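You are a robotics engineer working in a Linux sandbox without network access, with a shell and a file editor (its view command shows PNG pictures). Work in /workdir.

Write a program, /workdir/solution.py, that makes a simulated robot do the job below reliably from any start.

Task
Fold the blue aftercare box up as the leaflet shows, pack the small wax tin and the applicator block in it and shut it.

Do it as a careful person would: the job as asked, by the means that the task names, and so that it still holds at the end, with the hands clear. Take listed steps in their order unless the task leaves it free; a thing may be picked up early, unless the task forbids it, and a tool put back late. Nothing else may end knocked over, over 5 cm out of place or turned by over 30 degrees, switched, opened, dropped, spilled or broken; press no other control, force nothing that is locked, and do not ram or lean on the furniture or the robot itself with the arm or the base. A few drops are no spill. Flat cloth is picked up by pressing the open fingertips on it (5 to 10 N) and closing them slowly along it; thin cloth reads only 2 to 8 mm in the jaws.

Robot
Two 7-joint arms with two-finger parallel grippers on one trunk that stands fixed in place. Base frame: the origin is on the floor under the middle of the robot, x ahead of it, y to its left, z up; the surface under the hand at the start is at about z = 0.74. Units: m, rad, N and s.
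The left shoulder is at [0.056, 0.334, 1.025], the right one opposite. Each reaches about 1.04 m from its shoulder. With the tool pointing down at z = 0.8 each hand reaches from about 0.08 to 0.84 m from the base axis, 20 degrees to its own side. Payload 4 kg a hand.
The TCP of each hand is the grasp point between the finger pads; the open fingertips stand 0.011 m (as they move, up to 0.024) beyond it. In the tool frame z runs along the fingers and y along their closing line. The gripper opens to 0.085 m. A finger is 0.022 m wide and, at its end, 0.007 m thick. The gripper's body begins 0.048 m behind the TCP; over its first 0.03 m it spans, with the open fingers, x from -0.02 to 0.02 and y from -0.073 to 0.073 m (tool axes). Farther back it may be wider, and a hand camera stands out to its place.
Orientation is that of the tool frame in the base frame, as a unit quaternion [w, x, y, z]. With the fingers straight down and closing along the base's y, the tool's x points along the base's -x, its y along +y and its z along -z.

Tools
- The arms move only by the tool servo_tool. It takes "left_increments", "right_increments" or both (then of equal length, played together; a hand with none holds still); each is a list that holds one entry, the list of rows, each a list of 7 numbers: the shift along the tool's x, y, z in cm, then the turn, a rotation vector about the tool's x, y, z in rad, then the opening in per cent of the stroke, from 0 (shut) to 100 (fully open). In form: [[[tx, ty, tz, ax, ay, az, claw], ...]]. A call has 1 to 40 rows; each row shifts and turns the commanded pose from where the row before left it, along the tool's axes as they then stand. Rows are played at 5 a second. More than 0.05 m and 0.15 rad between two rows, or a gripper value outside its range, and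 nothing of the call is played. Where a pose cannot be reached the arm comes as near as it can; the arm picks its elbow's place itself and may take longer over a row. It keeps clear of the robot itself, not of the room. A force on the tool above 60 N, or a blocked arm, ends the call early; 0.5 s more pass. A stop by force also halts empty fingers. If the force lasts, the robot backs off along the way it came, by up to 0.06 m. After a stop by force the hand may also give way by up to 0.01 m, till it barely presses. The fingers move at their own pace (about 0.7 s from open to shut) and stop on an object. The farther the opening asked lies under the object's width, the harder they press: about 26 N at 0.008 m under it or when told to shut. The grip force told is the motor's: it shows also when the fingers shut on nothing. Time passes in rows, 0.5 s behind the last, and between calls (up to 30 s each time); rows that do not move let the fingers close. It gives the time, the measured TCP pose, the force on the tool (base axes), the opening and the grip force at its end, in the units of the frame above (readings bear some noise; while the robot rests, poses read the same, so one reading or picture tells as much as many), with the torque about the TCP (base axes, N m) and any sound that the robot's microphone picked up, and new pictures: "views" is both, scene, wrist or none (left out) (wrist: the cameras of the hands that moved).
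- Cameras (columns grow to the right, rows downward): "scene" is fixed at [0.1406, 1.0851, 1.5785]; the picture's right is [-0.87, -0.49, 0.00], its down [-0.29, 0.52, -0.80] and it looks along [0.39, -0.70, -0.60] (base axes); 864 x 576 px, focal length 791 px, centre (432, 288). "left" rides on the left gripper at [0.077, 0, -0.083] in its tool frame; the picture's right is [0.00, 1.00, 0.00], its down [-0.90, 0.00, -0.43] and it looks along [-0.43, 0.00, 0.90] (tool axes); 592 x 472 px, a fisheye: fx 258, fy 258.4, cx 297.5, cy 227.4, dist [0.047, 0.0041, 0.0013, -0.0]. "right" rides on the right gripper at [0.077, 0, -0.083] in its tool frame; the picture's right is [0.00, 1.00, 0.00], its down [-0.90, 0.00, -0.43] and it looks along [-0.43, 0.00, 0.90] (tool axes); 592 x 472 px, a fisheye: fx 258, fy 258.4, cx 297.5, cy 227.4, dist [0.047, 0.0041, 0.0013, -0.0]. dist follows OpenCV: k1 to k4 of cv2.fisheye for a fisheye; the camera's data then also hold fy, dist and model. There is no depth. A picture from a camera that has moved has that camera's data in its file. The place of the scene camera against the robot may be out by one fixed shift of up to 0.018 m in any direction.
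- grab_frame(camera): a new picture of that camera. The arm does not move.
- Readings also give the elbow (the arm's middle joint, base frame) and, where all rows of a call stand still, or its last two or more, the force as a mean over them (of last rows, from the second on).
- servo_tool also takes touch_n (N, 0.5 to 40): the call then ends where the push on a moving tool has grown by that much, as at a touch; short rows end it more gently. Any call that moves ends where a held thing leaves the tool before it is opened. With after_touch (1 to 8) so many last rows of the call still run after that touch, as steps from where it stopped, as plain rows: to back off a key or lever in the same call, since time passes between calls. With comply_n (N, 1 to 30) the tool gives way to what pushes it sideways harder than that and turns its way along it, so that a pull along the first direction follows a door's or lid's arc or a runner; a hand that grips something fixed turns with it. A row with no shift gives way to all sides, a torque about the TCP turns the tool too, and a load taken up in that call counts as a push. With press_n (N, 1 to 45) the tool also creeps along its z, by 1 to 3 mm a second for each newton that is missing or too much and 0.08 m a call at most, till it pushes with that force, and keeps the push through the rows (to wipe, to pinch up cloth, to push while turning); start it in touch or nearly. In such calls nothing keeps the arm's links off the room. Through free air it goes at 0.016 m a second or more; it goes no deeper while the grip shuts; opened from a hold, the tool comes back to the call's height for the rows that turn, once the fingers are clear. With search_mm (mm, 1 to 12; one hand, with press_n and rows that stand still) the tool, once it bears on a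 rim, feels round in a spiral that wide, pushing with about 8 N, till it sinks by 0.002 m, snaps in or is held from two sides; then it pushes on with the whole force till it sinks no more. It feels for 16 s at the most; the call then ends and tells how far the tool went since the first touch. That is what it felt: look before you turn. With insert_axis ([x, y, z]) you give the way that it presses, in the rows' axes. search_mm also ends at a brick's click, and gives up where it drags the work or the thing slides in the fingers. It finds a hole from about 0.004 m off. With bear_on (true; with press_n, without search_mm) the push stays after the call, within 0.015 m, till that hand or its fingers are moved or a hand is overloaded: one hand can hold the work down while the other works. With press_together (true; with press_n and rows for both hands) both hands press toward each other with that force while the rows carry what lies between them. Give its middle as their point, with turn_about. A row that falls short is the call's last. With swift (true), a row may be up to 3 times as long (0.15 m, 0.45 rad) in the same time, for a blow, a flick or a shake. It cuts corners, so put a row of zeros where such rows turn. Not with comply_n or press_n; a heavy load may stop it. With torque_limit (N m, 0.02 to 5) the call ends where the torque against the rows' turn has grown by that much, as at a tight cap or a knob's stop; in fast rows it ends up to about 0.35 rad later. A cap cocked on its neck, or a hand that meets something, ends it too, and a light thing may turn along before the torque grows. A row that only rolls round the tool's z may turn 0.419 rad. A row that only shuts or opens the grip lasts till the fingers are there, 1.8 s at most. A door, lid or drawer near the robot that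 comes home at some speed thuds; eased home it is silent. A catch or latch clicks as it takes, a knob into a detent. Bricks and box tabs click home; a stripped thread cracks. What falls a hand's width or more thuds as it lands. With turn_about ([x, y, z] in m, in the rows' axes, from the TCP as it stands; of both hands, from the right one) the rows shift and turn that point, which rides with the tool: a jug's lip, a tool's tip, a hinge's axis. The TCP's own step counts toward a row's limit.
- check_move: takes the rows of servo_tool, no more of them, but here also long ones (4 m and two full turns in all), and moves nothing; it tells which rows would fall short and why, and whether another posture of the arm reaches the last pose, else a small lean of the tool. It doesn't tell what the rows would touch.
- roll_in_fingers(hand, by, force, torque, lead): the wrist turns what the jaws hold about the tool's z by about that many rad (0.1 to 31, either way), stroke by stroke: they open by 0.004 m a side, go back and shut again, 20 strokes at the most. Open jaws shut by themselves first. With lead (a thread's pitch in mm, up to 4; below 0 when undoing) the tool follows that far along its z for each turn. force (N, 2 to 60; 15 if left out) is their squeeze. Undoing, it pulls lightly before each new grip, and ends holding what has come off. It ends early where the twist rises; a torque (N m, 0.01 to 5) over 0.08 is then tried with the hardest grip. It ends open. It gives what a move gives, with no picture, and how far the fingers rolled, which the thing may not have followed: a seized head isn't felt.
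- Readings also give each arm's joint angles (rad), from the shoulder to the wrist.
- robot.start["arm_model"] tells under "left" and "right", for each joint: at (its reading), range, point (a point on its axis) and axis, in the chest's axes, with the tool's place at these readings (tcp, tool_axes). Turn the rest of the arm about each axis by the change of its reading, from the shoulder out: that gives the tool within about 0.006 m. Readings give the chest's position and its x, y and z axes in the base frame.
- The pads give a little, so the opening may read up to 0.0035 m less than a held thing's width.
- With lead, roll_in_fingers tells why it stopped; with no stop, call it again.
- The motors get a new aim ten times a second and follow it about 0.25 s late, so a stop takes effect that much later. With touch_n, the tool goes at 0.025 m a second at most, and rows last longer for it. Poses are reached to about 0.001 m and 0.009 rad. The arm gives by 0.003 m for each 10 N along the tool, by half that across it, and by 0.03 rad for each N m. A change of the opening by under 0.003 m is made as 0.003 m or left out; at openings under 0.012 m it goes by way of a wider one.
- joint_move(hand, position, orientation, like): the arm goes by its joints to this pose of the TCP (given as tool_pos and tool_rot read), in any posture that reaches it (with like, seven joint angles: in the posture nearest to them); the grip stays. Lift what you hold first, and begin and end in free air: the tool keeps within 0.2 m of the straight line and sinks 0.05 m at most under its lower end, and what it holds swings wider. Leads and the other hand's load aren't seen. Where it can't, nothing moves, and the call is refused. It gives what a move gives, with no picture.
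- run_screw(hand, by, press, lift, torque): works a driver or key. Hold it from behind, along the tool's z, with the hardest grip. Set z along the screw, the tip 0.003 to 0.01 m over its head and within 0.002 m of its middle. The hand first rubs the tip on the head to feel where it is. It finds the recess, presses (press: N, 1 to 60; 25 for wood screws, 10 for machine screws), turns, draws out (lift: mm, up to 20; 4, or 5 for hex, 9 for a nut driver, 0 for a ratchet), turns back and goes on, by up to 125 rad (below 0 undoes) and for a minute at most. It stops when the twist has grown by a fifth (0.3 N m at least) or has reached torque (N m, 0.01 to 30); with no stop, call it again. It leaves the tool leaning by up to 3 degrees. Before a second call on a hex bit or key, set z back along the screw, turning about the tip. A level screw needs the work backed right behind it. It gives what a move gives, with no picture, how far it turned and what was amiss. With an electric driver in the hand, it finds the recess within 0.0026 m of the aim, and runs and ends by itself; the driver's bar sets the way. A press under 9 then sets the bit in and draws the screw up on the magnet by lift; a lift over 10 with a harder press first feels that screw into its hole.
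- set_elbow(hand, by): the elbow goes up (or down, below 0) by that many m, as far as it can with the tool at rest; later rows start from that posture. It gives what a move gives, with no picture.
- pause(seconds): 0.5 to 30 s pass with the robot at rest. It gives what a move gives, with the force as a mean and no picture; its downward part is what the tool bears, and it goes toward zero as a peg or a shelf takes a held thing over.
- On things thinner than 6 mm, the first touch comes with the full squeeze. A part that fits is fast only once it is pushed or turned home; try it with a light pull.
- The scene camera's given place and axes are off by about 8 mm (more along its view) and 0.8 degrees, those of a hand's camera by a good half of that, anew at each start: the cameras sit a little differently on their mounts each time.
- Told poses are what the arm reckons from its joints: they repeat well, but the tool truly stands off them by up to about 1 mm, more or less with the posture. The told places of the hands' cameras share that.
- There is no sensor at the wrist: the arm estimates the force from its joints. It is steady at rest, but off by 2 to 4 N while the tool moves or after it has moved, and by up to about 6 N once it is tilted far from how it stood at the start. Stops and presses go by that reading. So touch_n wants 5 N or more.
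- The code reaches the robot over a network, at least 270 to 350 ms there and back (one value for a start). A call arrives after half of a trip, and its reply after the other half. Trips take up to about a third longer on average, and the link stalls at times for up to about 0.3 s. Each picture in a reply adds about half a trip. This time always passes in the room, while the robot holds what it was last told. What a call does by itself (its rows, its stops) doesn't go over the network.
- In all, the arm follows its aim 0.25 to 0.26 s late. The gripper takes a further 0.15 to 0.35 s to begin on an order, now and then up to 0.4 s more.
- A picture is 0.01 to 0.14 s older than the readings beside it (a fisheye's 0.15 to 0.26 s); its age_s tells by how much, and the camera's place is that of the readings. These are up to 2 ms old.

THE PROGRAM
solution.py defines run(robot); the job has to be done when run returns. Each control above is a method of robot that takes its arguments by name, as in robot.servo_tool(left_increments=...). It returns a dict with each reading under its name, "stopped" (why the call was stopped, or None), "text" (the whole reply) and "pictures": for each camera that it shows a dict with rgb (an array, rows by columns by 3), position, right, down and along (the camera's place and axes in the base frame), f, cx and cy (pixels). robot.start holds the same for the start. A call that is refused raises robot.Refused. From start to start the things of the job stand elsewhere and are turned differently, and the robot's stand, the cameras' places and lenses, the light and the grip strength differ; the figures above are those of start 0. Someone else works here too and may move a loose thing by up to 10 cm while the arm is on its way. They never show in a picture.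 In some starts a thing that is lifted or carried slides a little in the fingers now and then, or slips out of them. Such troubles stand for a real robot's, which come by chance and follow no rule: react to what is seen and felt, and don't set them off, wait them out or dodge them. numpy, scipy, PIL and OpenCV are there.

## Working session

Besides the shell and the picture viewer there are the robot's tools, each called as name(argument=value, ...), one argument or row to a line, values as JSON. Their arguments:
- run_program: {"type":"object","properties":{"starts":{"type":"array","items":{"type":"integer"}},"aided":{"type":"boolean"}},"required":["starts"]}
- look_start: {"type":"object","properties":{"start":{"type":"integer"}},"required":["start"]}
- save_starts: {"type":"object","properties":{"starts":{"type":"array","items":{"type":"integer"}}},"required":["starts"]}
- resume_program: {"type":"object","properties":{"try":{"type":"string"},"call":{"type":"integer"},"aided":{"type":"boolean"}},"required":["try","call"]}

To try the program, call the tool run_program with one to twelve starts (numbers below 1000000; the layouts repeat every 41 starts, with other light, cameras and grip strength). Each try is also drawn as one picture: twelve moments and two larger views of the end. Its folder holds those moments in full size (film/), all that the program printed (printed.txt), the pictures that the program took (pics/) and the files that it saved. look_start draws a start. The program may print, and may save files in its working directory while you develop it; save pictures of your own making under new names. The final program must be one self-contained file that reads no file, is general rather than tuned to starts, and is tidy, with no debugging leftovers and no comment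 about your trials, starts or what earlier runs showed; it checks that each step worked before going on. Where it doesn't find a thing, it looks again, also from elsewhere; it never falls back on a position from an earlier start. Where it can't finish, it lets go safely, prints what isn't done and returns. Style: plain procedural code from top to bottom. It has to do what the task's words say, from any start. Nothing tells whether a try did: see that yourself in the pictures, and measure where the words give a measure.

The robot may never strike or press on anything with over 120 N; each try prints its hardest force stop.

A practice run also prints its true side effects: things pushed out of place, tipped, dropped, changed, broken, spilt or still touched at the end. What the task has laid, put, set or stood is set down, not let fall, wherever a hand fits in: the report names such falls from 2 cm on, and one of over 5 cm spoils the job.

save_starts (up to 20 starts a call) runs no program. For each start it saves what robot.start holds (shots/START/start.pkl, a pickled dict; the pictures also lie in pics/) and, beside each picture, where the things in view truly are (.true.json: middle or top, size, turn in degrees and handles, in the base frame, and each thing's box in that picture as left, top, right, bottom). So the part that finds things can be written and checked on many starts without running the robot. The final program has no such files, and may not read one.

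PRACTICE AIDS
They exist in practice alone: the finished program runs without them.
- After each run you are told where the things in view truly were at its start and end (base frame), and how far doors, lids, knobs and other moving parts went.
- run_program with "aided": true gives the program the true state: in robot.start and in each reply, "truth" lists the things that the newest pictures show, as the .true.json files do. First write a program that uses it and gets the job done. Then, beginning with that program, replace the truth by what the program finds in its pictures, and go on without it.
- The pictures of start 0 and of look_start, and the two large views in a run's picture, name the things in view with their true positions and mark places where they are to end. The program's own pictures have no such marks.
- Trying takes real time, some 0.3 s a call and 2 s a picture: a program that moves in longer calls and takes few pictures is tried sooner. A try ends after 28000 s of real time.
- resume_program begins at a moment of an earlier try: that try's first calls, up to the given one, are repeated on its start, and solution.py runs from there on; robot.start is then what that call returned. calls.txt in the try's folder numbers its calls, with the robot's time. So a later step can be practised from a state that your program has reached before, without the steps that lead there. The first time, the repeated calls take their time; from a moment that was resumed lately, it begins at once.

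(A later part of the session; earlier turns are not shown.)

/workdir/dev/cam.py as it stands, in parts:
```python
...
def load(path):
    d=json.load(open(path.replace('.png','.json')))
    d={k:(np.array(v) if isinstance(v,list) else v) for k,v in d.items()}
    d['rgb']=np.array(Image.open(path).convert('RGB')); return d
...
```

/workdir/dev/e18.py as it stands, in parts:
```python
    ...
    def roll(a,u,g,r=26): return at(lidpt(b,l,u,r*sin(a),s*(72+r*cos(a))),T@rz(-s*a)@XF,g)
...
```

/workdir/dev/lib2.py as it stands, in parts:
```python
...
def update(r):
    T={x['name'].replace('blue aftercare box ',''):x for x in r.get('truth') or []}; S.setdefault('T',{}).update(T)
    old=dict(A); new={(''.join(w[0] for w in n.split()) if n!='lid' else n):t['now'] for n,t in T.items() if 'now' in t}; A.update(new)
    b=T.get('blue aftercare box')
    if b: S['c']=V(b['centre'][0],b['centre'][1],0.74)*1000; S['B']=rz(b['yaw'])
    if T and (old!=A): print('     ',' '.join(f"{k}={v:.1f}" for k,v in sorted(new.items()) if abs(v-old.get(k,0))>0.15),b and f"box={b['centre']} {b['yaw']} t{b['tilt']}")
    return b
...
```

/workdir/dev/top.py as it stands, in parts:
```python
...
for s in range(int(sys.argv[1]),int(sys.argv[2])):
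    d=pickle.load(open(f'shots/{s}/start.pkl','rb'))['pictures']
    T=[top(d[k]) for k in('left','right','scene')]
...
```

View /workdir/dev/m.png

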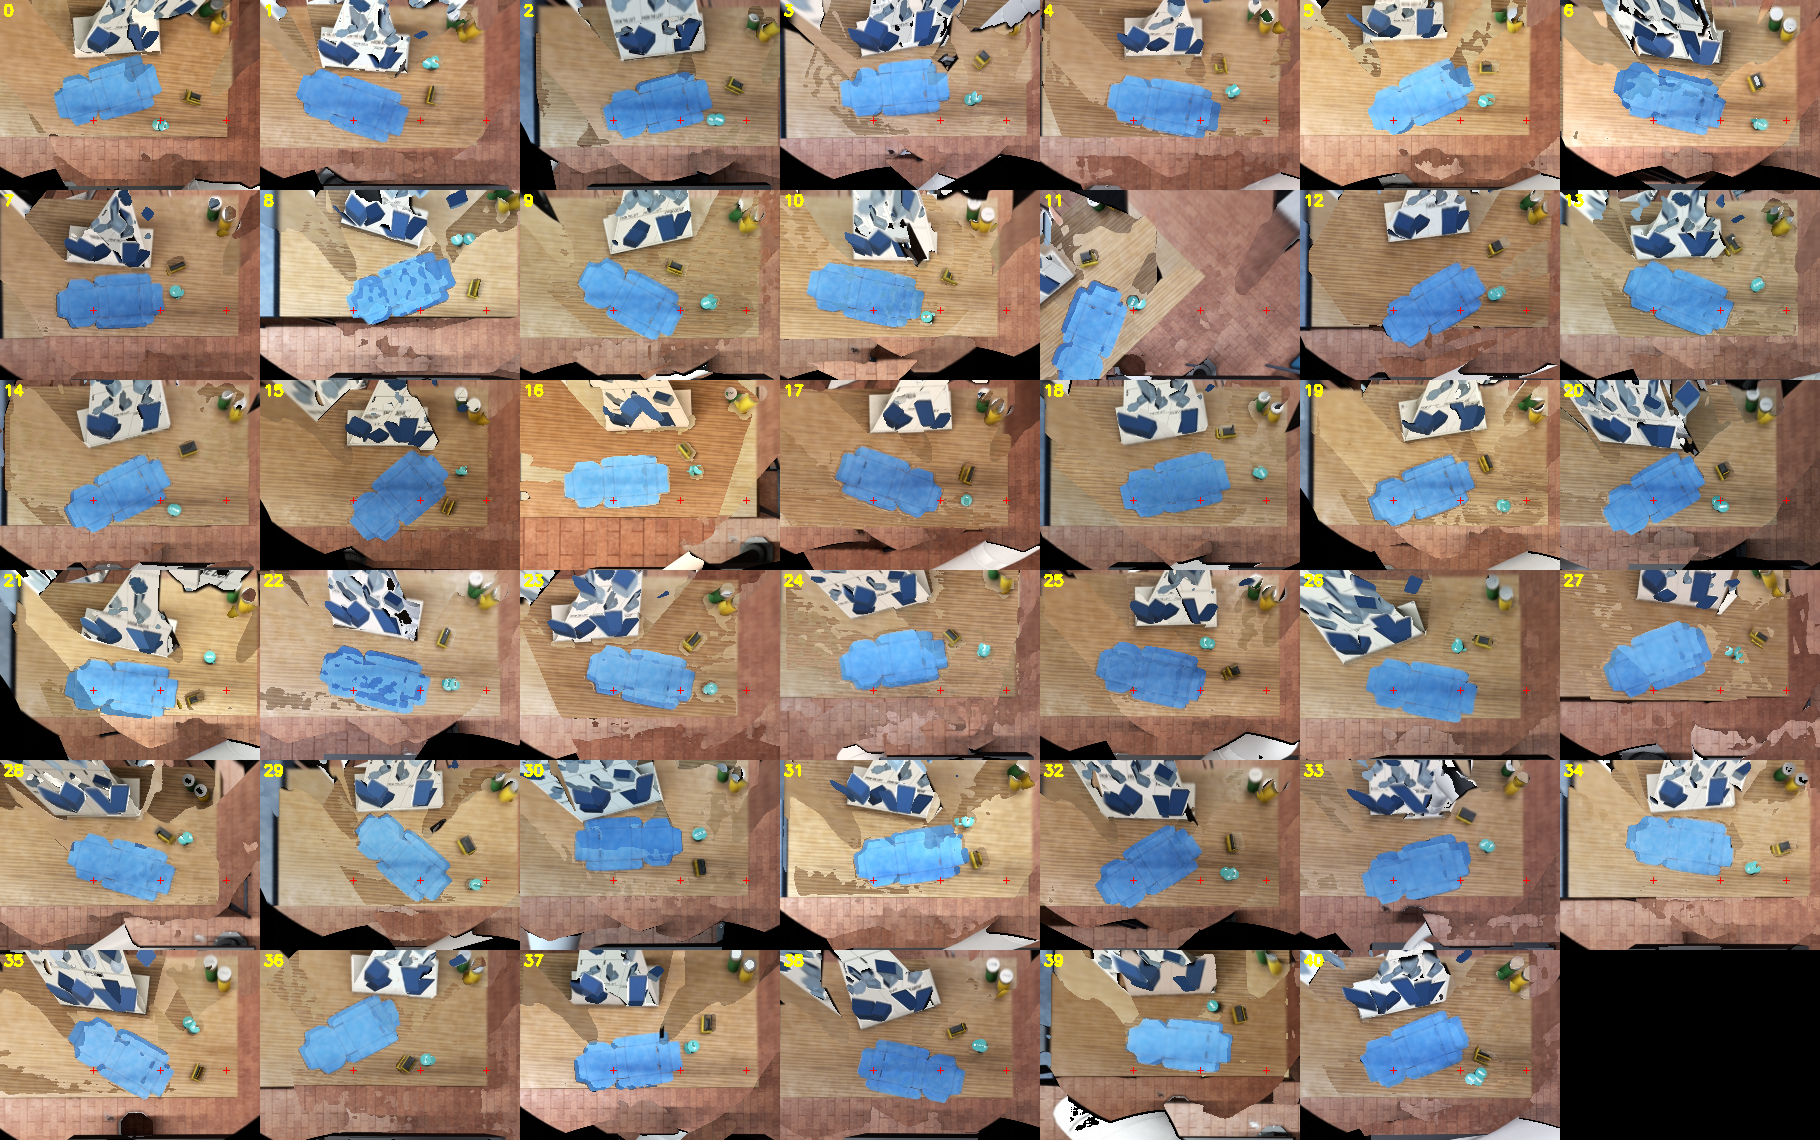

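```bash
cd /workdir && for r in 047 048; do echo "## $r"; sed -n '/^def run/,$p' runs/${r}_start26/solution.py; grep -v "^\[pre\|bear1\|stops so" runs/${r}_start26/printed.txt | cut -c1-150 | head -24; done; for r in 049 046; do echo "## $r"; grep -v "^\[pre\|bear1\|stops so" runs/${r}_start26/printed.txt | cut -c1-150 | head -$([ $r = 049 ] && echo 8 || echo 32); done
```

```text
## 047
def run(robot):
    init(robot)
    go(F,shifted(F,(0,0,70)),at((0,-45,80),Y(F,15),0),tag='pre',views='wrist'); hold(F,0,-45,25,15)
    g=40; R=lambda l: rx(-l)@XF; tp=(0,-g/2,0)
    go(B,at((0,335,90),rx(-6)@rz(225)@DOWN,g),at((0,335,70),R(6),g,tp),at((0,335,12),R(6),g,tp),tag='pre',views='wrist')
    go(B,at((0,332,0.5),R(6),g,tp),N,at((0,320.5,0.5),R(6),g,tp),N,step=5,tag='in',views='wrist')
    for a0 in (1,7,16,31):
        go(B,*[at(bp(a,239-a/8,-1),R(6),g,tp) for a in np.linspace(a0,{1:6,7:15,16:30,31:45}[a0],6)],N,step=10,tag='arc',views='wrist')
    go(B,at(bp(30,236,-1),R(6),g,tp),at(bp(28,262,-1),R(6),g,tp),N,step=12,tag='rel',views='both')
      bw=-0.2 iw=86.4 lbe=84.4 ls=89.7 rbe=83.2 rs=89.7 wt=92.8 box=[0.493, 0.123, 0.742] -10.0 t0
      fw=89.5 box=[0.493, 0.123, 0.742] -10.0 t0
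[bear2] 337s r [ -0.7 -41.5  28.2] e[ 3.4  4.3 18.3] 0.9d F[-2. -1. 25.] o0.0 oF[-1. -0. -2.] 
      lfe=89.6 box=[0.493, 0.123, 0.741] -10.0 t0
[in] 343s l [  0.2 309.4  24.5] e[0.2 6.7 1.6] 0.9d F[-1. 10.  2.] o41.6 oF[-2. -1. 25.] 
      bw=0.0 box=[0.493, 0.123, 0.741] -10.0 t0
[arc] 346s l [  0.  307.5  48.5] e[0.  6.5 0.6] 0.9d F[-2. 10. -1.] o41.6 oF[-2. -1. 25.] 
      lf=4.8 lid=6.0 box=[0.493, 0.123, 0.741] -10.0 t0
[arc] 348s l [ -0.1 299.4  86.1] e[-0.1  6.2  1.7] 0.9d F[-1. 10.  1.] o41.6 oF[-2. -1. 26.] 
      lf=8.3 lid=13.3 box=[0.493, 0.123, 0.741] -10.0 t0
[arc] 352s l [ -0.1 270.8 141.8] e[-0.1  2.6  1.1] 0.6d F[-1.  5.  2.] o40.8 oF[-2. -1. 25.] 
      lf=8.5 lid=33.6 rfe=89.6 box=[0.493, 0.123, 0.741] -10.0 t0
[arc] 355s l [  0.1 228.7 188.7] e[ 0.1 -1.   0.4] 0.3d F[-1.  2.  0.] o40.4 oF[-2. -1. 25.] 
      bw=5.6 lf=5.5 lid=47.2 box=[0.493, 0.123, 0.741] -10.0 t0
      bw=-0.0 lf=1.1 lid=15.4 box=[0.493, 0.123, 0.741] -10.0 t0
## 048
def run(robot):
    init(robot); S[F]=(*S[F][:2],0); S['holder']=F
    g=40; R=lambda l: rx(-l)@XF; tp=(0,-g/2,0)
    go(B,*[at(lidpt(0,a,190-(a-50)*1.5,-2),R(8),g,tp) for a in range(55,83,3)],at(lidpt(0,82,140,0),R(8),20,(0,-10,0)),at(lidpt(0,82,138,0),R(8),0),N,N,N,step=10,tag='grip',views='wrist')
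    def pose(b,l): return at(lidpt(b,l,138,0),R(90-b-l),0)
    go(B,*[pose(90*t,82*(1-t)) for t in np.linspace(0,1,15)],N,tag='raise',views='both')
    go(B,*[pose(b,90-b) for b in (85,80,75,70)],N,tag='raise',views='wrist')
    letgo(F,70)
    go(F,at((0,-60,130),Y(F,40),50),at((0,-10,150),Y(F,70),50),tag='pre',views='both'); S['holder']=B
    airwing(1,70,20); airwing(-1,70,20)
      bw=5.6 fw=89.5 iw=86.4 lbe=84.4 lf=5.5 lfe=89.6 lid=47.2 ls=89.7 rbe=83.2 rfe=89.6 rs=89.7 wt=92.8 box=[0.493, 0.123, 0.741] -10.0 t0
[grip] 360s l [ -0.2 154.7 161.6] e[-0.2 -0.5 -0.3] 0.4d F[-0.  0. -1.] o0.0 oF[-2. -1. 25.] 
      bw=-0.0 lid=14.1 box=[0.493, 0.123, 0.741] -10.0 t0
[raise] 365s l [ -0.4  81.9 214.1] e[-0.4  0.2 -0.4] 0.4d F[-0.  1. -0.] o0.0 oF[-2. -1. 25.] 
       box=[0.493, 0.123, 0.741] -10.0 t0
[raise] 367s l [ -0.6  98.8 210.9] e[-0.6 -0.3 -0.5] 0.3d F[-1.  1. -1.] o0.0 oF[-2. -1. 25.] 
[letgo2] 370s r [ -3.3 -44.3 102.3] e[ -2.8  -2.7 -17.7] 0.9d F[-1. -0.  1.] o0.0 oF[-1.  1. -1.] 
      lid=14.4 box=[0.491, 0.12, 0.742] -10.0 t0
[in] 380s r [ 76.2  78.5 140.3] e[ 0.5  0.2 -0.3] 0.4d F[-2.  4. -2.] o49.6 oF[-0.  0. -1.] 
      lf=10.6 box=[0.491, 0.12, 0.742] -10.0 t0
[arc] 382s r [ 74.6  72.9 140.7] e[0.6 0.2 0.1] 0.3d F[-2.  4. -2.] o49.6 oF[-0.  0. -1.] 
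[arc] 384s r [ 69.6  66.9 140.3] e[ 0.6  0.2 -0.3] 0.4d F[-1.  3. -2.] o49.6 oF[-0.  0. -0.] 
[arc] 386s r [ 60.6  62.8 140.4] e[-0.1  0.8 -0.2] 0.5d F[-1.  3. -3.] o49.6 oF[-0.  0. -0.] 
[bend] 395s r [ 84.9  46.4 142.3] e[-0.  -0.1  0. ] 0.5d F[ 0.  4. -2.] o0.0 oF[-0.  1. -1.] 
[bend] 399s r [ 50.   70.1 141.9] e[-0.1  0.1 -0.4] 0.5d F[-2.  2. -2.] o0.0 oF[-1.  1. -1.] 
[in] 408s r [-75.6  78.5 141.1] e[0.2 0.2 0.5] 0.3d F[-2.  4. -2.] o50.4 oF[-1.  1. -1.] 
[arc] 410s r [-73.5  72.8 140.9] e[0.5 0.2 0.3] 0.2d F[-1.  4. -2.] o50.4 oF[-1.  1. -1.] 
[arc] 412s r [-68.5  67.1 141.1] e[0.5 0.4 0.5] 0.3d F[-0.  4. -3.] o50.4 oF[-1.  0. -1.] 
[arc] 414s r [-60.8  62.1 140.5] e[-0.1  0.2 -0.1] 0.5d F[-1.  4. -3.] o50.4 oF[-0.  1. -1.] 
[bend] 423s r [-85.   47.1 142.2] e[ 0.   0.6 -0.1] 0.2d F[-1.  4. -2.] o0.0 oF[-1.  1. -0.] 
[bend] 428s r [-50.2  70.8 142.9] e[-0.1  0.7  0.6] 0.3d F[-1.  3. -2.] o0.0 oF[-1.  1. -1.] 
## 049
      fw=89.5 iw=86.4 lbe=84.4 lf=1.1 lfe=89.6 lid=15.4 ls=89.7 rbe=83.2 rfe=89.6 rs=89.7 wt=92.8 box=[0.493, 0.123, 0.741] -10.0 t0
[grip] 366s l [  0.2 245.9 115.9] e[ 0.2 -1.4 -0.2] 0.4d F[ 1. -2. -0.] o3.2 oF[-2. -1. 25.] 
      lf=1.3 lid=38.2 box=[0.493, 0.123, 0.741] -10.0 t0
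[raise] 370s l [ -0.2  82.3 214.4] e[-0.2  0.6 -0.1] 0.8d F[-4.  3. -6.] o3.2 oF[-2. -1. 26.] 
      bw=81.5 lbe=89.0 lf=-2.3 lid=9.2 rs=89.4 box=[0.494, 0.123, 0.744] -10.0 t2
[raise] 372s l [ -0.3  94.4 211.8] e[-0.3 -0.5 -1. ] 0.3d F[-3.  0. -6.] o3.2 oF[-2. -1. 26.] 
      lbe=88.6 lf=-0.3 lid=15.3 rbe=88.5 box=[0.494, 0.123, 0.743] -10.0 t1
[letgo2] 375s r [ -4.  -44.5  81.3] e[ -3.1  -3.1 -17.6] 1.1d F[ 0. -0. -1.] o0.0 oF[-1.  0. -1.] 
## 046
      bw=89.0 fw=89.5 iw=86.9 lbe=89.5 lf=86.6 lid=93.4 llw=93.0 ls=89.6 rbe=89.5 rlw=90.2 rs=89.6 wt=92.3 box=[0.502, 0.124, 0.741] -11.0 t0
[off] 525s l [  1.8  85.  185.5] e[ 0.3 -0.7 -0.6] 0.5d F[-1.  1. -1.] o85.2 oF[-1.  1. -0.] 
      bw=87.5 lid=93.0 rfe=89.6 box=[0.502, 0.124, 0.742] -11.0 t0
{'lid': 93.0, 'bw': 87.5, 'wt': 92.3, 'rbe': 89.4, 'lbe': 89.4, 'rlw': 90.2, 'llw': 93.0, 'rs': 89.6, 'fw': 89.5, 'iw': 86.9, 'lf': 86.7, 'ls': 89.6, 
{'lid': 93.0, 'bw': 87.5, 'wt': 92.3, 'rbe': 89.4, 'lbe': 89.4, 'rlw': 90.2, 'llw': 93.0, 'rs': 89.6, 'fw': 89.5, 'iw': 86.9, 'lf': 86.7, 'ls': 89.6, 
{'lid': 93.0, 'bw': 87.5, 'wt': 92.3, 'rbe': 89.4, 'lbe': 89.4, 'rlw': 90.2, 'llw': 93.0, 'rs': 89.6, 'fw': 89.5, 'iw': 86.9, 'lf': 86.7, 'ls': 89.6, 
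```

```bash
mkdir -p /workdir/src && cd /workdir && cat > src/a_head.py <<'EOF'
"""Fold the blue aftercare box as the leaflet shows, pack the tin and the block, and shut it.

Lengths are in mm and angles in degrees. Moves are written in the box frame: its origin is on
the table under the middle of the box floor, y points to the lid, x away from the robot, z up.
The hand at the box's front end is F, the one at its lid end is B.
"""
import re
from types import SimpleNamespace

import cv2
import numpy as np
from scipy.spatial.transform import Rotation

TABLE = 740.0
SHOULDER = {'left': np.array([60.0, 334.0, 1025.0]), 'right': np.array([60.0, -334.0, 1025.0])}
WRIST_BEHIND_TCP = 310.0
WRIST_REACH = 722.0
DOWN = np.diag([-1.0, 1.0, -1.0])
STAY = (None, None, None)
SIDES = (-1, 1)

F, B = 'right', 'left'
box = SimpleNamespace(origin=np.array([0.0, 0.0, TABLE]), axes=np.eye(3), angle={})
arms = SimpleNamespace(robot=None, reading=None, aim={}, holder=None, clicks=0)
mount = {'left': np.zeros(6), 'right': np.zeros(6), 'scene': np.zeros(6)}
room = SimpleNamespace(inside=None, clear=None, things={})


class Trouble(Exception):
    """A step did not come out as it should."""


def vec(*values):
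    return np.array(values, float)


def cos(a):
    return np.cos(np.radians(a))


def sin(a):
    return np.sin(np.radians(a))


def turn(axis, a=1.0):
    return cv2.Rodrigues(np.radians(np.asarray(axis, float) * a))[0]


def rx(a):
    return turn((1, 0, 0), a)


def ry(a):
    return turn((0, 1, 0), a)


def rz(a):
    return turn((0, 0, 1), a)


def heading(v):
    return np.degrees(np.arctan2(v[1], v[0]))


def wrap(a, period=360):
    return (a + period / 2) % period - period / 2


# ---------------------------------------------------------------- the card

def card_panels():
    """Each panel of the flat blank: parent, a point on its crease, crease axis, outline."""
    def strip(y0, w0, y1, w1):
        return [(-w0, y0), (w0, y0), (w1, y1), (-w1, y1)]

    panels = {'floor': (None, (0, 0), (1, 0), strip(-81.6, 76.5, 81.6, 76.5))}
    for name, parent, y0, w0, y1, w1 in (
            ('front', 'floor', -81.6, 77.5, -132.5, 77.5), ('top', 'front', -132.5, 74, -139.3, 74),
            ('inner', 'top', -139.3, 74, -189.5, 71), ('back', 'floor', 81.7, 75, 132.7, 75),
            ('lid', 'back', 132.7, 71, 285.6, 71), ('flap', 'lid', 285.6, 65, 327.5, 56)):
        panels[name] = (parent, (0, y0), (np.sign(y0), 0), strip(y0, w0, y1, w1))
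    for s in SIDES:
        side = [(76.5, -78.2), (76.5, 78.2), (127.5, 78.2), (127.5, -78.2)]
        wing = [(72, 278), (72, 140), (90, 147), (104, 163), (111.5, 186), (111.5, 262)]
        panels['side', s] = ('floor', (s * 76.5, 0), (0, -s), [(s * x, y) for x, y in side])
        panels['wing', s] = ('lid', (s * 72, 0), (0, -s), [(s * x, y) for x, y in wing])
        for e, tip in ((-1, 138), (1, 136.5)):
            ear = [(79, 78.2), (125.5, 78.2), (125.5, 118), (116, tip), (79, tip)]
            panels['ear', s, e] = (('side', s), (0, e * 78.2), (e, 0), [(s * x, e * y) for x, y in ear])
    return panels


def card_edges():
    """Points along all panel borders: panel number, place, outward normal, and if it is a cut."""
    rows = []
    for number, (name, (_, _, _, outline)) in enumerate(PANELS.items()):
        corners = np.array(outline, float)
        creases = [p for key, p in PANELS.items() if p[0] == name or key == name != 'floor']
        for a, b in zip(corners, np.roll(corners, -1, 0)):
            length = np.linalg.norm(b - a)
            out = vec(b[1] - a[1], a[0] - b[0]) / length
            out *= np.sign(out @ (a - corners.mean(0)))
            cut = not any(abs(out @ axis) < 0.01 and abs(out @ (a - point)) < 2
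                          for _, point, axis, _ in creases)
            count = int(length / 6)
            rows += [(number, *(a + (b - a) * (i + 1) / (count + 1)), 1.5, *out, 0, cut)
                     for i in range(count)]
    rows = np.array(rows)
    return rows[:, 0].astype(int), rows[:, 1:4], rows[:, 4:7], rows[:, 7] > 0


PANELS = card_panels()
EDGE_PANEL, EDGE_POINT, EDGE_OUT, EDGE_CUT = card_edges()


def panel_places(origin, axes, angle):
    """The turn and shift that take each panel from the flat blank to the base frame."""
    places = {None: (axes, origin)}
    for name, (parent, point, axis, _) in PANELS.items():
        rot, shift = places[parent]
        pivot = vec(*point, 1.5)
        fold = turn((*axis, 0), angle.get(name, 0))
        places[name] = (rot @ fold, shift + rot @ (pivot - fold @ pivot))
    return np.array([places[n][0] for n in PANELS]), np.array([places[n][1] for n in PANELS])


def on_lid(back, lid, x, along, off):
    """The point that lies so far along the lid from its crease and so far off its inner side."""
    return vec(x, 81.7, 1.5) + rx(back) @ (vec(0, 51, 0) + rx(lid) @ vec(0, along, off))


EOF
cat > src/c_see.py <<'EOF'
# ---------------------------------------------------------------- seeing the card

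def views_of(reply):
    views = []
    for name, picture in reply['pictures'].items():
        rgb = cv2.GaussianBlur(np.asarray(picture['rgb'], np.float32), (0, 0), 0.6)
        red, blue = rgb[..., 0], rgb[..., 2]
        views.append(SimpleNamespace(
            name=name, data=picture, rgb=rgb, blue=(blue - red) / (blue + red + 20),
            place=np.array(picture['position']) * 1000,
            axes=np.array([picture['right'], picture['down'], picture['along']]).T))
    return views


def look(*cameras):
    return [view for camera in cameras for view in views_of(arms.robot.grab_frame(camera=camera))]


def camera_pose(view, error=None):
    error = mount[view.name] if error is None else error
    return view.place + view.axes @ error[:3], view.axes @ turn(error[3:])


def project(view, points, error=None):
    place, axes = camera_pose(view, error)
    x, y, z = np.moveaxis((points - place) @ axes, -1, 0)
    lens = view.data
    if lens.get('model') == 'fisheye':
        r = np.hypot(x, y) + 1e-9
        t = np.arctan2(r, z)
        scale = t * (1 + sum(k * t ** (2 * i + 2) for i, k in enumerate(lens['dist']))) / r
    else:
        scale = 1 / np.maximum(z, 1)
    return np.stack([lens['cx'] + lens['f'] * scale * x,
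                     lens['cy'] + lens.get('fy', lens['f']) * scale * y], -1)


def sample(image, pixels):
    return cv2.remap(image, pixels.astype(np.float32), None, cv2.INTER_LINEAR)


def covered(eye, points, places, reach):
    """Which lines from the eye to the edge points meet another panel before this far past them."""
    hit = np.zeros(len(points), bool)
    distance = np.linalg.norm(points - eye, axis=1)
    for number, (rot, shift, panel) in enumerate(zip(*places, PANELS.values())):
        start, way = (eye - shift) @ rot, (points - eye) @ rot
        corners = np.array(panel[3], float)
        border = np.roll(corners, -1, 0) - corners
        for level in (0, 3):
            t = (level - start[2]) / (way[:, 2] + 1e-9)
            d = (start[:2] + t[:, None] * way[:, :2])[:, None] - corners
            side = d[..., 0] * border[:, 1] - d[..., 1] * border[:, 0]
            within = (side > 0).all(1) | (side < 0).all(1)
            hit |= within & (EDGE_PANEL != number) & (t > 0) & ((t - 1) * distance < reach)
    return hit


def match_edges(view, places, width):
    """Pair the card's visible edges with steps from blue to tan or wood up to width mm away."""
    eye = camera_pose(view)[0]
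    rot, shift = places[0][EDGE_PANEL], places[1][EDGE_PANEL]
    to_eye = eye - np.einsum('nij,nj->ni', rot, EDGE_POINT) - shift
    distance = np.linalg.norm(to_eye, axis=1)
    to_eye /= distance[:, None]
    facing = (rot[:, :, 2] * to_eye).sum(1)
    flat = EDGE_POINT + np.outer(np.sign(facing), (0, 0, 1.5)) + EDGE_OUT * ~EDGE_CUT[:, None]
    point = np.einsum('nij,nj->ni', rot, flat) + shift
    out = np.einsum('nij,nj->ni', rot, EDGE_OUT)
    pixel = project(view, point)
    normal = (project(view, point + np.cross(out, rot[:, :, 2])) - pixel)[:, ::-1] * (1, -1)
    normal /= np.linalg.norm(normal, axis=1, keepdims=True) + 1e-9
    normal *= np.sign((normal * (project(view, point + out) - pixel)).sum(1))[:, None]
    shown = (abs(facing) > 0.08) & ~covered(eye, point, places, -2.5)
    shown &= EDGE_CUT & ((out * to_eye).sum(1) > 0.35) | ~covered(eye, point + 4 * out, places, 1e4)

    per_mm = view.data['f'] / distance
    span = int(min(60, width * per_mm.max())) + 5
    steps = np.arange(-span, span + 1)
    blue = sample(view.blue, pixel[:, None] + steps[:, None] * normal[:, None])
    runs = np.lib.stride_tricks.sliding_window_view(blue, 6, axis=1)
    before, after = runs[..., 2], runs[..., 3]
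    step = (before > 0) & (after <= 0) & (runs[..., :3].max(2) > 0.18) & (runs[..., 3:].min(2) < -0.08)
    offset = np.where(step, steps[2:-3] - 0.15 + before / (abs(before - after) + 1e-9), 1e3)
    offset = offset[np.arange(len(offset)), abs(offset).argmin(1)]
    found = shown & (abs(offset) < np.maximum(width * per_mm, 1.5))
    bare = sample(view.blue, project(view, point - 4 * out)[None])[0] < -0.08
    return SimpleNamespace(found=found, missing=shown & ~found & bare, flat=flat, normal=normal,
                           pixel=pixel + offset[:, None] * normal, per_mm=per_mm, off=offset / per_mm)


def fit(views, creases=(), cameras=(), widths=(14, 8, 5, 3)):
    """Refine the box's place, these creases and these camera mounts; tell if the model fits."""
    spread = np.array([30, 30, 10] + [20] * len(creases) + [4, 4, 4, 0.5, 0.5, 0.5] * len(cameras))

    def state(x):
        angle = {**box.angle, **{name: x[3 + i] + box.angle.get(name, 0) for i, name in enumerate(creases)}}
        errors = {**mount, **dict(zip(cameras, x[3 + len(creases):].reshape(-1, 6)))}
        return box.origin + (x[0], x[1], 0), rz(x[2]) @ box.axes, angle, errors

    def misfit(x):
        *pose, errors = state(x)
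        rots, shifts = panel_places(*pose)
        parts = []
        for view, m in zip(views, matches):
            k = m.found
            point = np.einsum('nij,nj->ni', rots[EDGE_PANEL[k]], m.flat[k]) + shifts[EDGE_PANEL[k]]
            miss = ((project(view, point, errors[view.name]) - m.pixel[k]) * m.normal[k]).sum(1)
            parts.append(miss / m.per_mm[k])
        return np.concatenate(parts)

    x = np.zeros(len(spread))
    for width in np.repeat(widths, 2):
        places = panel_places(*state(x)[:3])
        mount.update(state(x)[3])
        matches = [match_edges(view, places, width) for view in views]
        miss = misfit(x)
        slope = np.array([misfit(x + 0.1 * unit) - miss for unit in np.eye(len(x))]).T * 10
        change = np.zeros(len(x))
        for _ in range(5):
            weighted = slope.T / (1 + ((miss + slope @ change) * 3 / width) ** 2) / 4
            change = -np.linalg.solve(weighted @ slope + np.diag(spread ** -2.0),
                                      weighted @ miss + x / spread ** 2)
        x = x + change
    found = sum(m.found.sum() for m in matches)
    good = found >= 25 and sum(m.missing.sum() for m in matches) < 0.2 * found
    if good:
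        box.origin, box.axes, box.angle, errors = state(x)
        mount.update(errors)
    return good


def agreement(views, origin, axes, angle, width=4):
    """How well the box, placed and folded like this, explains the pictures."""
    matches = [match_edges(view, panel_places(origin, axes, angle), width) for view in views]
    return sum((1 - 0.5 * np.minimum(abs(m.off[m.found]) / width, 1) ** 2).sum() - m.missing.sum()
               for m in matches)


def read_crease(views, name, low=0, high=115):
    """Measure the angle of one crease."""
    angles = np.arange(low, high + 1, 3)
    scores = [agreement(views, box.origin, box.axes, {**box.angle, name: a}) for a in angles]
    box.angle[name] = angles[np.argmax(scores - abs(angles - box.angle.get(name, 0)) / 30)]
    return box.angle[name]


EOF
cat > dev/vt.py <<'EOF'
import sys,glob,json,time,pickle
import numpy as np,cv2
from PIL import Image
np.set_printoptions(precision=1,suppress=True,linewidth=200)
exec(''.join(open(f).read() for f in sorted(glob.glob('/workdir/src/[a-y]_*.py'))))
def ld(pat):
    out=[]
    r,p=pat.split(':')
    for f in sorted(glob.glob(f'/workdir/runs/{int(r):03d}_*/pics/{p}*.png')):
        d=json.load(open(f[:-3]+'json')); d['rgb']=np.array(Image.open(f).convert('RGB'))
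        v=views_of({'pictures':{f[:-4].split('_')[-1]:d}})[0]; v.file=f.split('/')[-1]; out.append(v)
    return out
def draw(views,cols=3,width=3,sc=1.0):
    ims=[]
    for v in views:
        im=np.ascontiguousarray((255*(v.data['rgb']/255)**0.8).astype(np.uint8)); im=cv2.resize(im,None,fx=sc,fy=sc)
        pl=panel_places(box.origin,box.axes,box.angle); m=match_edges(v,pl,width)
        P=np.einsum('nij,nj->ni',pl[0][EDGE_PANEL],m.flat)+pl[1][EDGE_PANEL]; px=project(v,P)
        for p,f,b in zip(px,m.found,m.missing): cv2.circle(im,tuple(int(round((a+.5)*sc-.5)) for a in p),1 if f or b else 0,(0,255,0) if f else (255,0,0) if b else (255,255,255),-1)
        cv2.putText(im,getattr(v,'file',''),(3,14),0,0.45,(255,255,0),1)
        ims.append(cv2.resize(im,(int(592*sc),int(472*sc))))
    while len(ims)%cols: ims.append(ims[0]*0)
    cv2.imwrite('/workdir/dev/m.png',np.vstack([np.hstack(ims[i:i+cols]) for i in range(0,len(ims),cols)])[...,::-1])
EOF
for r in 020 021 022 023; do echo "## $r"; ls runs/${r}_start26/pics | grep png | tr '\n' ' '; grep "box=" runs/${r}_start26/printed.txt | cut -c1-150 | tail -4; done
```

```text
## 020
000_left.png 000_right.png 000_scene.png 010_left.png 018_left.png 023_left.png 031_left.png 038_left.png 040_left.png 042_left.png 044_left.png 052_right.png 053_right.png 056_right.png 057_right.png 059_scene.png 060_left.png       lbe=84 lfe=70 ls=88 rbe=83 rfe=121 rs=92 box=[0.512, 0.172, 0.741] -7.0 t0
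      lbe=84 lfe=70 ls=88 rbe=83 rfe=66 rs=86 box=[0.511, 0.178, 0.741] -1.0 t0
      lbe=84 lfe=70 ls=88 rbe=83 rfe=66 rs=86 box=[0.511, 0.178, 0.741] -1.0 t0
      lbe=84 lfe=70 ls=88 rbe=83 rfe=66 rs=86 box=[0.511, 0.178, 0.741] -1.0 t0
## 021
045_left.png 053_right.png 054_right.png 057_right.png 058_right.png 061_right.png 062_right.png 062_scene.png 063_right.png 063_scene.png       lbe=84 lfe=85 ls=80 rbe=83 rfe=84 rs=78 box=[0.494, 0.122, 0.741] -11.0 t0
      iw=-2 lbe=84 lfe=85 ls=80 rbe=83 rfe=84 rs=78 wt=4 box=[0.494, 0.123, 0.741] -11.0 t0
      iw=-2 lbe=84 lfe=85 ls=80 rbe=83 rfe=84 rs=78 wt=4 box=[0.494, 0.123, 0.741] -11.0 t0
      iw=-2 lbe=84 lfe=85 ls=80 rbe=83 rfe=84 rs=78 wt=4 box=[0.494, 0.123, 0.741] -11.0 t0
## 022
063_right.png 064_right.png 065_right.png 066_right.png 067_right.png 068_right.png 070_right.png 071_right.png 072_right.png       iw=5 lbe=84 lfe=85 ls=80 rbe=83 rfe=84 rs=78 wt=5 box=[0.494, 0.124, 0.741] -11.0 t0
      iw=9 lbe=84 lfe=85 ls=80 rbe=83 rfe=84 rs=78 wt=9 box=[0.494, 0.125, 0.741] -11.0 t0
      iw=20 lbe=84 lfe=85 ls=80 rbe=83 rfe=84 rs=78 wt=17 box=[0.494, 0.125, 0.741] -11.0 t0
      iw=8 lbe=84 lfe=85 ls=80 rbe=83 rfe=84 rs=78 wt=2 box=[0.494, 0.125, 0.741] -11.0 t0
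## 023
064_right.png 065_right.png 067_right.png 067_scene.png 068_right.png 068_scene.png 070_right.png 070_scene.png 071_right.png 072_right.png 073_right.png 074_right.png 075_right.png 076_scene.png 077_left.png       fw=88 iw=16 lbe=84 lfe=89 ls=80 rbe=83 rfe=89 rs=78 wt=-6 box=[0.495, 0.125, 0.741] -11.0 t0
      fw=90 iw=13 lbe=84 lfe=90 ls=80 rbe=83 rfe=90 rs=78 wt=-7 box=[0.495, 0.125, 0.741] -11.0 t0
      fw=90 iw=13 lbe=84 lfe=90 ls=80 rbe=83 rfe=90 rs=78 wt=-7 box=[0.495, 0.125, 0.741] -11.0 t0
      fw=90 iw=13 lbe=84 lfe=90 ls=80 rbe=83 rfe=90 rs=78 wt=-7 box=[0.495, 0.125, 0.741] -11.0 t0
```

```bash
cd /workdir && cat > dev/t1.py <<'EOF'
exec(open('dev/vt.py').read())
def setp(x,y,a): box.origin=vec(x,y,740); box.axes=rz(a)
def pr(t): print(t,box.origin,round(heading(box.axes[:,0]),2))
v=ld('20:000_l')+ld('20:000_r'); setp(500,130,-10); t=time.time(); print(fit(v,cameras=('left','right')),time.time()-t); pr('flat'); print(mount)
ears={('ear',s,e):84 for s in SIDES for e in SIDES}
box.angle={('side',-1):80,('side',1):78,**ears}
v=ld('22:063')+ld('21:057')+ld('21:058'); setp(497,120,-10); print(fit(v[:1]+v[2:])); pr('ears')
for n in [('side',1),('side',-1)]+list(ears): t=time.time(); print(n,[read_crease([x],n) for x in v],time.time()-t)
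draw(v); a=cv2.imread('dev/m.png')
box.angle={('side',-1):90,('side',1):90,**ears,('ear',1,-1):90,('ear',-1,-1):90,'front':90,'top':92,'inner':88,'back':30,'lid':10,('wing',1):90,('wing',-1):90,'flap':40}
v=ld('54:149')+ld('54:150')+ld('54:147_r'); setp(497,116,-11); print(fit(v,('back','lid','flap',('wing',1),('wing',-1)),widths=(25,14,8,5,3))); pr('lid'); print(box.angle)
for n in ['back','lid','flap',('wing',1),('wing',-1),'inner']: print(n,[read_crease([x],n) for x in v[::-1]])
draw(v); cv2.imwrite('dev/m.png',np.vstack([a,cv2.imread('dev/m.png')]))
EOF
python3 dev/t1.py
```

```text
True 0.20395660400390625
flat [485.7 121.4 740. ] -10.79
{'left': array([-2.6, -2.7, 10.3,  0.2, -0. , -0.2]), 'right': array([ 2.8, -6.9, 10.3,  0.2, -0.2, -0.2]), 'scene': array([0., 0., 0., 0., 0., 0.])}
False
ears [497. 120. 740.] -10.0
('side', 1) [np.int64(78), np.int64(87), np.int64(84)] 1.2858221530914307
('side', -1) [np.int64(81), np.int64(48), np.int64(84)] 1.2476258277893066
('ear', -1, -1) [np.int64(84), np.int64(81), np.int64(75)] 1.266341209411621
('ear', -1, 1) [np.int64(84), np.int64(84), np.int64(84)] 1.256289005279541
('ear', 1, -1) [np.int64(87), np.int64(87), np.int64(87)] 1.2897439002990723
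('ear', 1, 1) [np.int64(84), np.int64(93), np.int64(93)] 1.2228598594665527
False
lid [497. 116. 740.] -11.0
{('side', -1): 90, ('side', 1): 90, ('ear', -1, -1): 90, ('ear', -1, 1): 84, ('ear', 1, -1): 90, ('ear', 1, 1): 84, 'front': 90, 'top': 92, 'inner': 88, 'back': 30, 'lid': 10, ('wing', 1): 90, ('wing', -1): 90, 'flap': 40}
back [np.int64(54), np.int64(36), np.int64(66)]
lid [np.int64(9), np.int64(54), np.int64(9)]
flap [np.int64(39), np.int64(39), np.int64(39)]
('wing', 1) [np.int64(90), np.int64(90), np.int64(81)]
('wing', -1) [np.int64(93), np.int64(93), np.int64(93)]
inner [np.int64(114), np.int64(114), np.int64(114)]
```

View /workdir/dev/m.png

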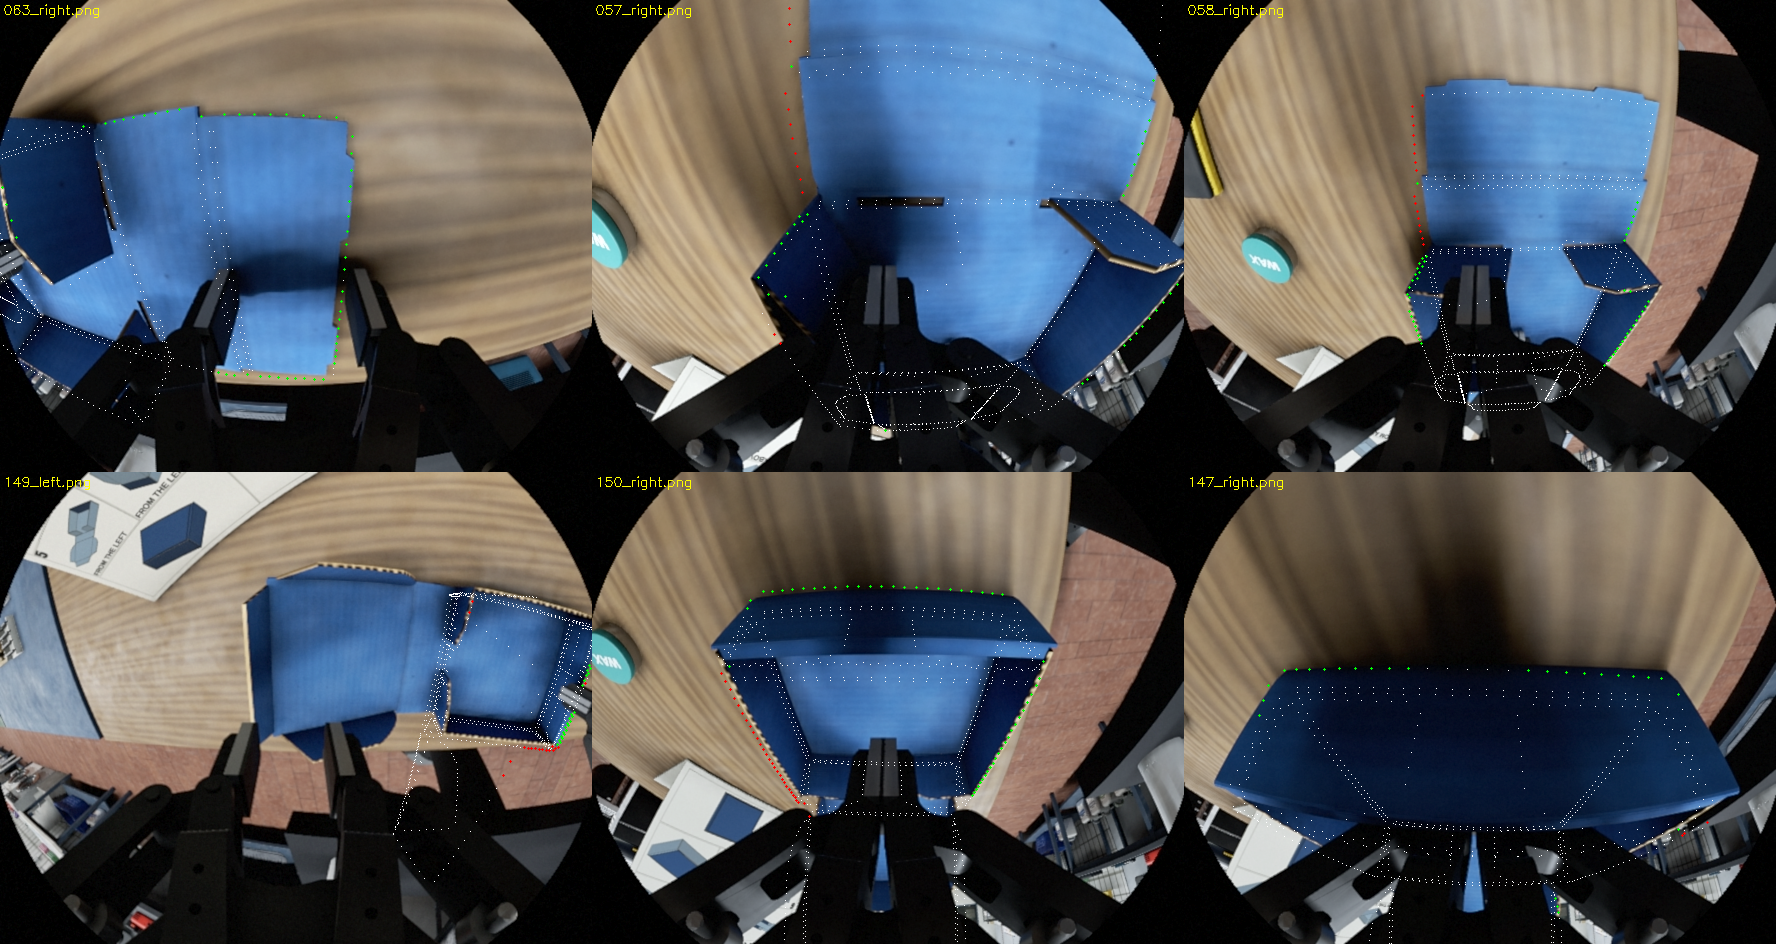

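```bash
cd /workdir && python3 -c "
import pickle,numpy as np
np.set_printoptions(precision=3,suppress=True)
d=pickle.load(open('shots/3/start.pkl','rb'))
m=d['arm_model']['left']; print(m.keys() if isinstance(m,dict) else m)
for j in m['joints']: print(j)
P=np.array([[pickle.load(open(f'shots/{s}/start.pkl','rb'))[h+'_tool_pos'] for h in('left','right')] for s in range(41)])
print(P.min(0),P.max(0),np.linalg.norm(P[:,0]-P[:,1],axis=1).min(),P[11])
print(set(tuple(pickle.load(open(f'shots/{s}/start.pkl','rb'))[h+'_tool_rot']) for h in('left','right') for s in range(41)))
"; grep -h "!!" runs/*/printed.txt | sed 's/[0-9.]\+/N/g' | cut -c1-260 | sort | uniq -c | sort -rn | head -14;  grep -oh "stopped.*" runs/*/printed.txt | sed 's/[0-9.]\+/N/g' | cut -c1-200 | sort | uniq -c | sort -rn | head
```

```text
dict_keys(['at', 'range', 'point', 'axis', 'slides', 'tcp', 'tool_axes'])
     19    !! stops so far: N
      2    !! left hand out of reach, approached as far as the arm can: row N (row N: joint N at its end (N is at the shoulder); short by N m and N rad)
      1    !! right hand out of reach, approached as far as the arm can: row N (row N: joint N at its end (N is at the shoulder); short by N m and N rad)
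      1    !! left hand out of reach, approached as far as the arm can: row N (row N: the arm would meet the other arm; short by N m and N rad)
      1    !! heard: click, click
      5 stopped in row N (right hand): the force on the tool changed by as much as was asked; the commanded pose now lies on the row's line, as far along as the tool got 
      4 stopped in row N (left hand): the force on the tool changed by as much as was asked; the commanded pose now lies on the row's line, as far along as the tool got 
      2 stopped in row N (right hand): the held thing left the tool;
      2 stopped in row N (right hand): the arm was blocked; the commanded pose is now the measured one
      1 stopped', 'text', 'time_s', 'left_tool_pos', 'left_tool_rot', 'left_force', 'left_ft_torque', 'left_opening', 'left_finger_force', 'left_joint angles', 'left_elbow', 'right_tool_pos', 'right_tool_rot'
      1 stopped in row N (right hand): the held thing left the tool; the commanded pose is now the measured one
      1 stopped in row N (right hand): the force on the tool changed by as much as was asked; the commanded pose now lies on the row's line, as far along as the tool got
      1 stopped in row N (right hand): the arm was blocked; the comm
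      1 stopped in row N (left hand): the held thing left the tool; the commanded pose is now the measured oneTraceback (most recent call last):
  File "<string>", line 6, in <module>
    for j in m['joints']: print(j)
             ~^^^^^^^^^^
KeyError: 'joints'
```

```bash
cd /workdir && python3 -c "
import pickle,numpy as np
np.set_printoptions(precision=3,suppress=True)
d=pickle.load(open('shots/3/start.pkl','rb'))
m=d['arm_model']['left']
print(np.degrees(m['range']).round(0).tolist())
P=np.array([[pickle.load(open(f'shots/{s}/start.pkl','rb'))[h+'_tool_pos'] for h in('left','right')] for s in range(41)])
print(P.min(0),P.max(0),np.linalg.norm(P[:,0]-P[:,1],axis=1).min(),P[11])
print(set(tuple(pickle.load(open(f'shots/{s}/start.pkl','rb'))[h+'_tool_rot']) for h in('left','right') for s in range(41)))
"; grep -h "commanded pose now" runs/*/printed.txt | tail -1; grep -l "def drag\|drag" runs/*/solution.py | head -3;  grep -h "out of reach" runs/*/printed.txt
```

```text
[[-175.0, 175.0], [-126.0, 126.0], [-175.0, 175.0], [2.0, 145.0], [-175.0, 175.0], [-117.0, 117.0], [-175.0, 175.0]]
[[ 0.373  0.099  0.976]
 [ 0.303 -0.601  0.971]] [[0.546 0.523 1.082]
 [0.547 0.007 1.082]] 0.3185459778430737 [[0.373 0.523 0.983]
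 [0.376 0.007 1.06 ]]
{(0.0, 0.001, 1.0, 0.0), (0.0, 0.0, 1.0, 0.001), (0.0, 0.001, 1.0, 0.002), (0.001, -0.001, 1.0, 0.001), (-0.001, -0.001, 1.0, -0.001), (0.001, 0.001, 1.0, -0.001), (0.001, 0.0, 1.0, 0.0), (0.0, -0.001, 1.0, -0.001), (0.001, 0.001, 1.0, 0.001), (0.002, 0.0, 1.0, 0.001), (-0.001, 0.0, 1.0, -0.001), (0.0, 0.001, 1.0, -0.001), (-0.001, 0.0, 1.0, 0.001), (0.0, 0.0, 1.0, 0.0), (0.0, 0.001, 1.0, 0.001), (0.0, 0.001, 1.0, 0.003), (0.001, 0.0, 1.0, -0.001), (0.001, 0.001, 1.0, 0.0), (0.001, 0.0, 1.0, 0.001), (0.0, -0.001, 1.0, 0.0), (-0.001, 0.001, 1.0, 0.0), (0.0, 0.0, 1.0, -0.001), (-0.001, 0.0, 1.0, 0.0)}
[in] t=22.7 r at[-139.2   -0.7   24.4] err[-5.9 -0.7  0. ] 0.4d F[-1.8  1.1  2.8] o=0.0 stopped in row 6 (right hand): the force on the tool changed by as much as was asked; the commanded pose now lies on the row's line, as far along as the tool got 
runs/008_start7/solution.py
   !! right hand out of reach, approached as far as the arm can: row 8 (row 8: joint 4 at its end (1 is at the shoulder); short by 0.032 m and 0.0 rad)
   !! left hand out of reach, approached as far as the arm can: row 17 (row 17: the arm would meet the other arm; short by 0.009 m and 0.052 rad)
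   !! left hand out of reach, approached as far as the arm can: row 8 (row 8: joint 6 at its end (1 is at the shoulder); short by 0.008 m and 0.122 rad)
   !! left hand out of reach, approached as far as the arm can: row 6 (row 6: joint 6 at its end (1 is at the shoulder); short by 0.006 m and 0.105 rad)
```

```bash
cd /workdir && for r in 026 029; do sed -n '/^def run/,$p' runs/${r}_start26/solution.py; done; grep -n -A8 "drag" runs/008_start7/solution.py | head -30; grep -i -A1 "drag" runs/008_start7/printed.txt | cut -c1-200
```

```text
def run(robot):
    init(robot)
    go(F,(None,None,12),N,N,N,tag='loose',views='wrist')
    letgo(B,80)
    R=ry(-40)@DOWN
    go(B,at((-80,160,160),rz(180)@DOWN,0),at((-160,120,160),rz(90)@DOWN,0),at((-180,40,160),DOWN,0),at((-140,-77,120),R,0),at((-55,-77,62),R,0,(11,0,0)),tag='pre',views='both')
    for i in range(5):
        go(B,shifted(B,(0,0,-5)),N,N,step=3,tag='dn',views='wrist')
    go(F,(None,None,0),N,N,N,tag='shut',views='wrist')
    go(B,shifted(B,(-20,0,50)),N,N,step=10,tag='up',views='wrist')
    go(F,(None,None,40),N,N,N,tag='open',views='wrist')
def run(robot):
    init(robot); S[F]=(*S[F][:2],0)
    print([S['T'][k] for k in('inner wall','wall top','front wall')])
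    play({F:[N],B:[shifted(B,(0,0,-13)),N,N]},step=3,tag='press',views='wrist')
    for g in(9.5,12.5,40):
        go(F,(None,None,g),N,N,N,tag='loose',views='wrist')
    go(F,shifted(F,(0,0,70)),tag='pre')
    go(F,at((40,-30,50),rz(-250)@DOWN@ry(0),60),tag='pre',views='wrist')
    go(F,at((10,-40,40),rx(-15)@rz(-150)@DOWN@ry(0),0),tag='pre',views='wrist')
88:    go('left',(S['left'][0]-S['B']@[0.015,0,0],None,None),step=0.003,tag='drag-x',views='wrist')
89-    go('left',(S['left'][0]-[0,0,0.012],None,None),N,N,step=0.003,tag='bear')
90:    go('left',(S['left'][0]-S['B']@[0,0.02,0],None,None),step=0.003,tag='drag-y',views='wrist')
91:    go('left',(S['left'][0]+S['B']@[0,0.02,0],None,None),step=0.003,tag='drag+y',views='wrist')
92-    setbox()
93-    go('right',at((-143,0,100),Rr,0,tp),at((-133,0,15),Rr,0,tp),tag='pre')
94-    z0=0.8
95-    go('right',at((-133,0,z0+0.2),Rr,0,tp),step=0.005,tag='up')
96-    r=go('right',at((-121,0,z0+0.2),Rr,0,tp),step=0.002,touch_n=8,tag=f'in')
97-    print(r['left_force'])
98-    p=S['right'][0]
99-    r=go('right',(p+S['B']@[0.008,0,0.010],None,None),step=0.005,tag='diag');print(r['left_force']);look('left')
[drag-x] t=9.2 l at[40.9 -0.2 12.8] err[ 5.4 -0.2  7.4] 0.6d F[ 2.1 -0.  11. ] o=85.6  
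     bw=0 fw=0 iw=-0 lbe=0 lfe=0 ls=0 lid=-0 rbe=0 rfe=0 rlw=0 rs=0 wt=-0 box=[0.542, 0.182, 0.741] 3.0 t0
--
[drag-y] t=13.7 l at[ 41.7 -10.7  11.5] err[ 6.1  9.3 18.1] 1.6d F[-2.6 13.1 31. ] o=86.7  
     bw=0 fw=0 iw=-0 lbe=0 lfe=0 ls=0 lid=-0 rbe=0 rfe=0 rlw=0 rs=0 wt=-0 box=[0.544, 0.177, 0.741] 4.0 t0
[drag+y] t=16.1 l at[41.8 -6.3 11.4] err[ 6.3 -6.3 18. ] 1.5d F[-0.5 -3.3 29.2] o=87.2  
     bw=0 fw=0 iw=-0 lbe=0 lfe=0 ls=0 lid=-0 rbe=0 rfe=0 rlw=0 rs=0 wt=-0 box=[0.544, 0.177, 0.741] 4.0 t0
```

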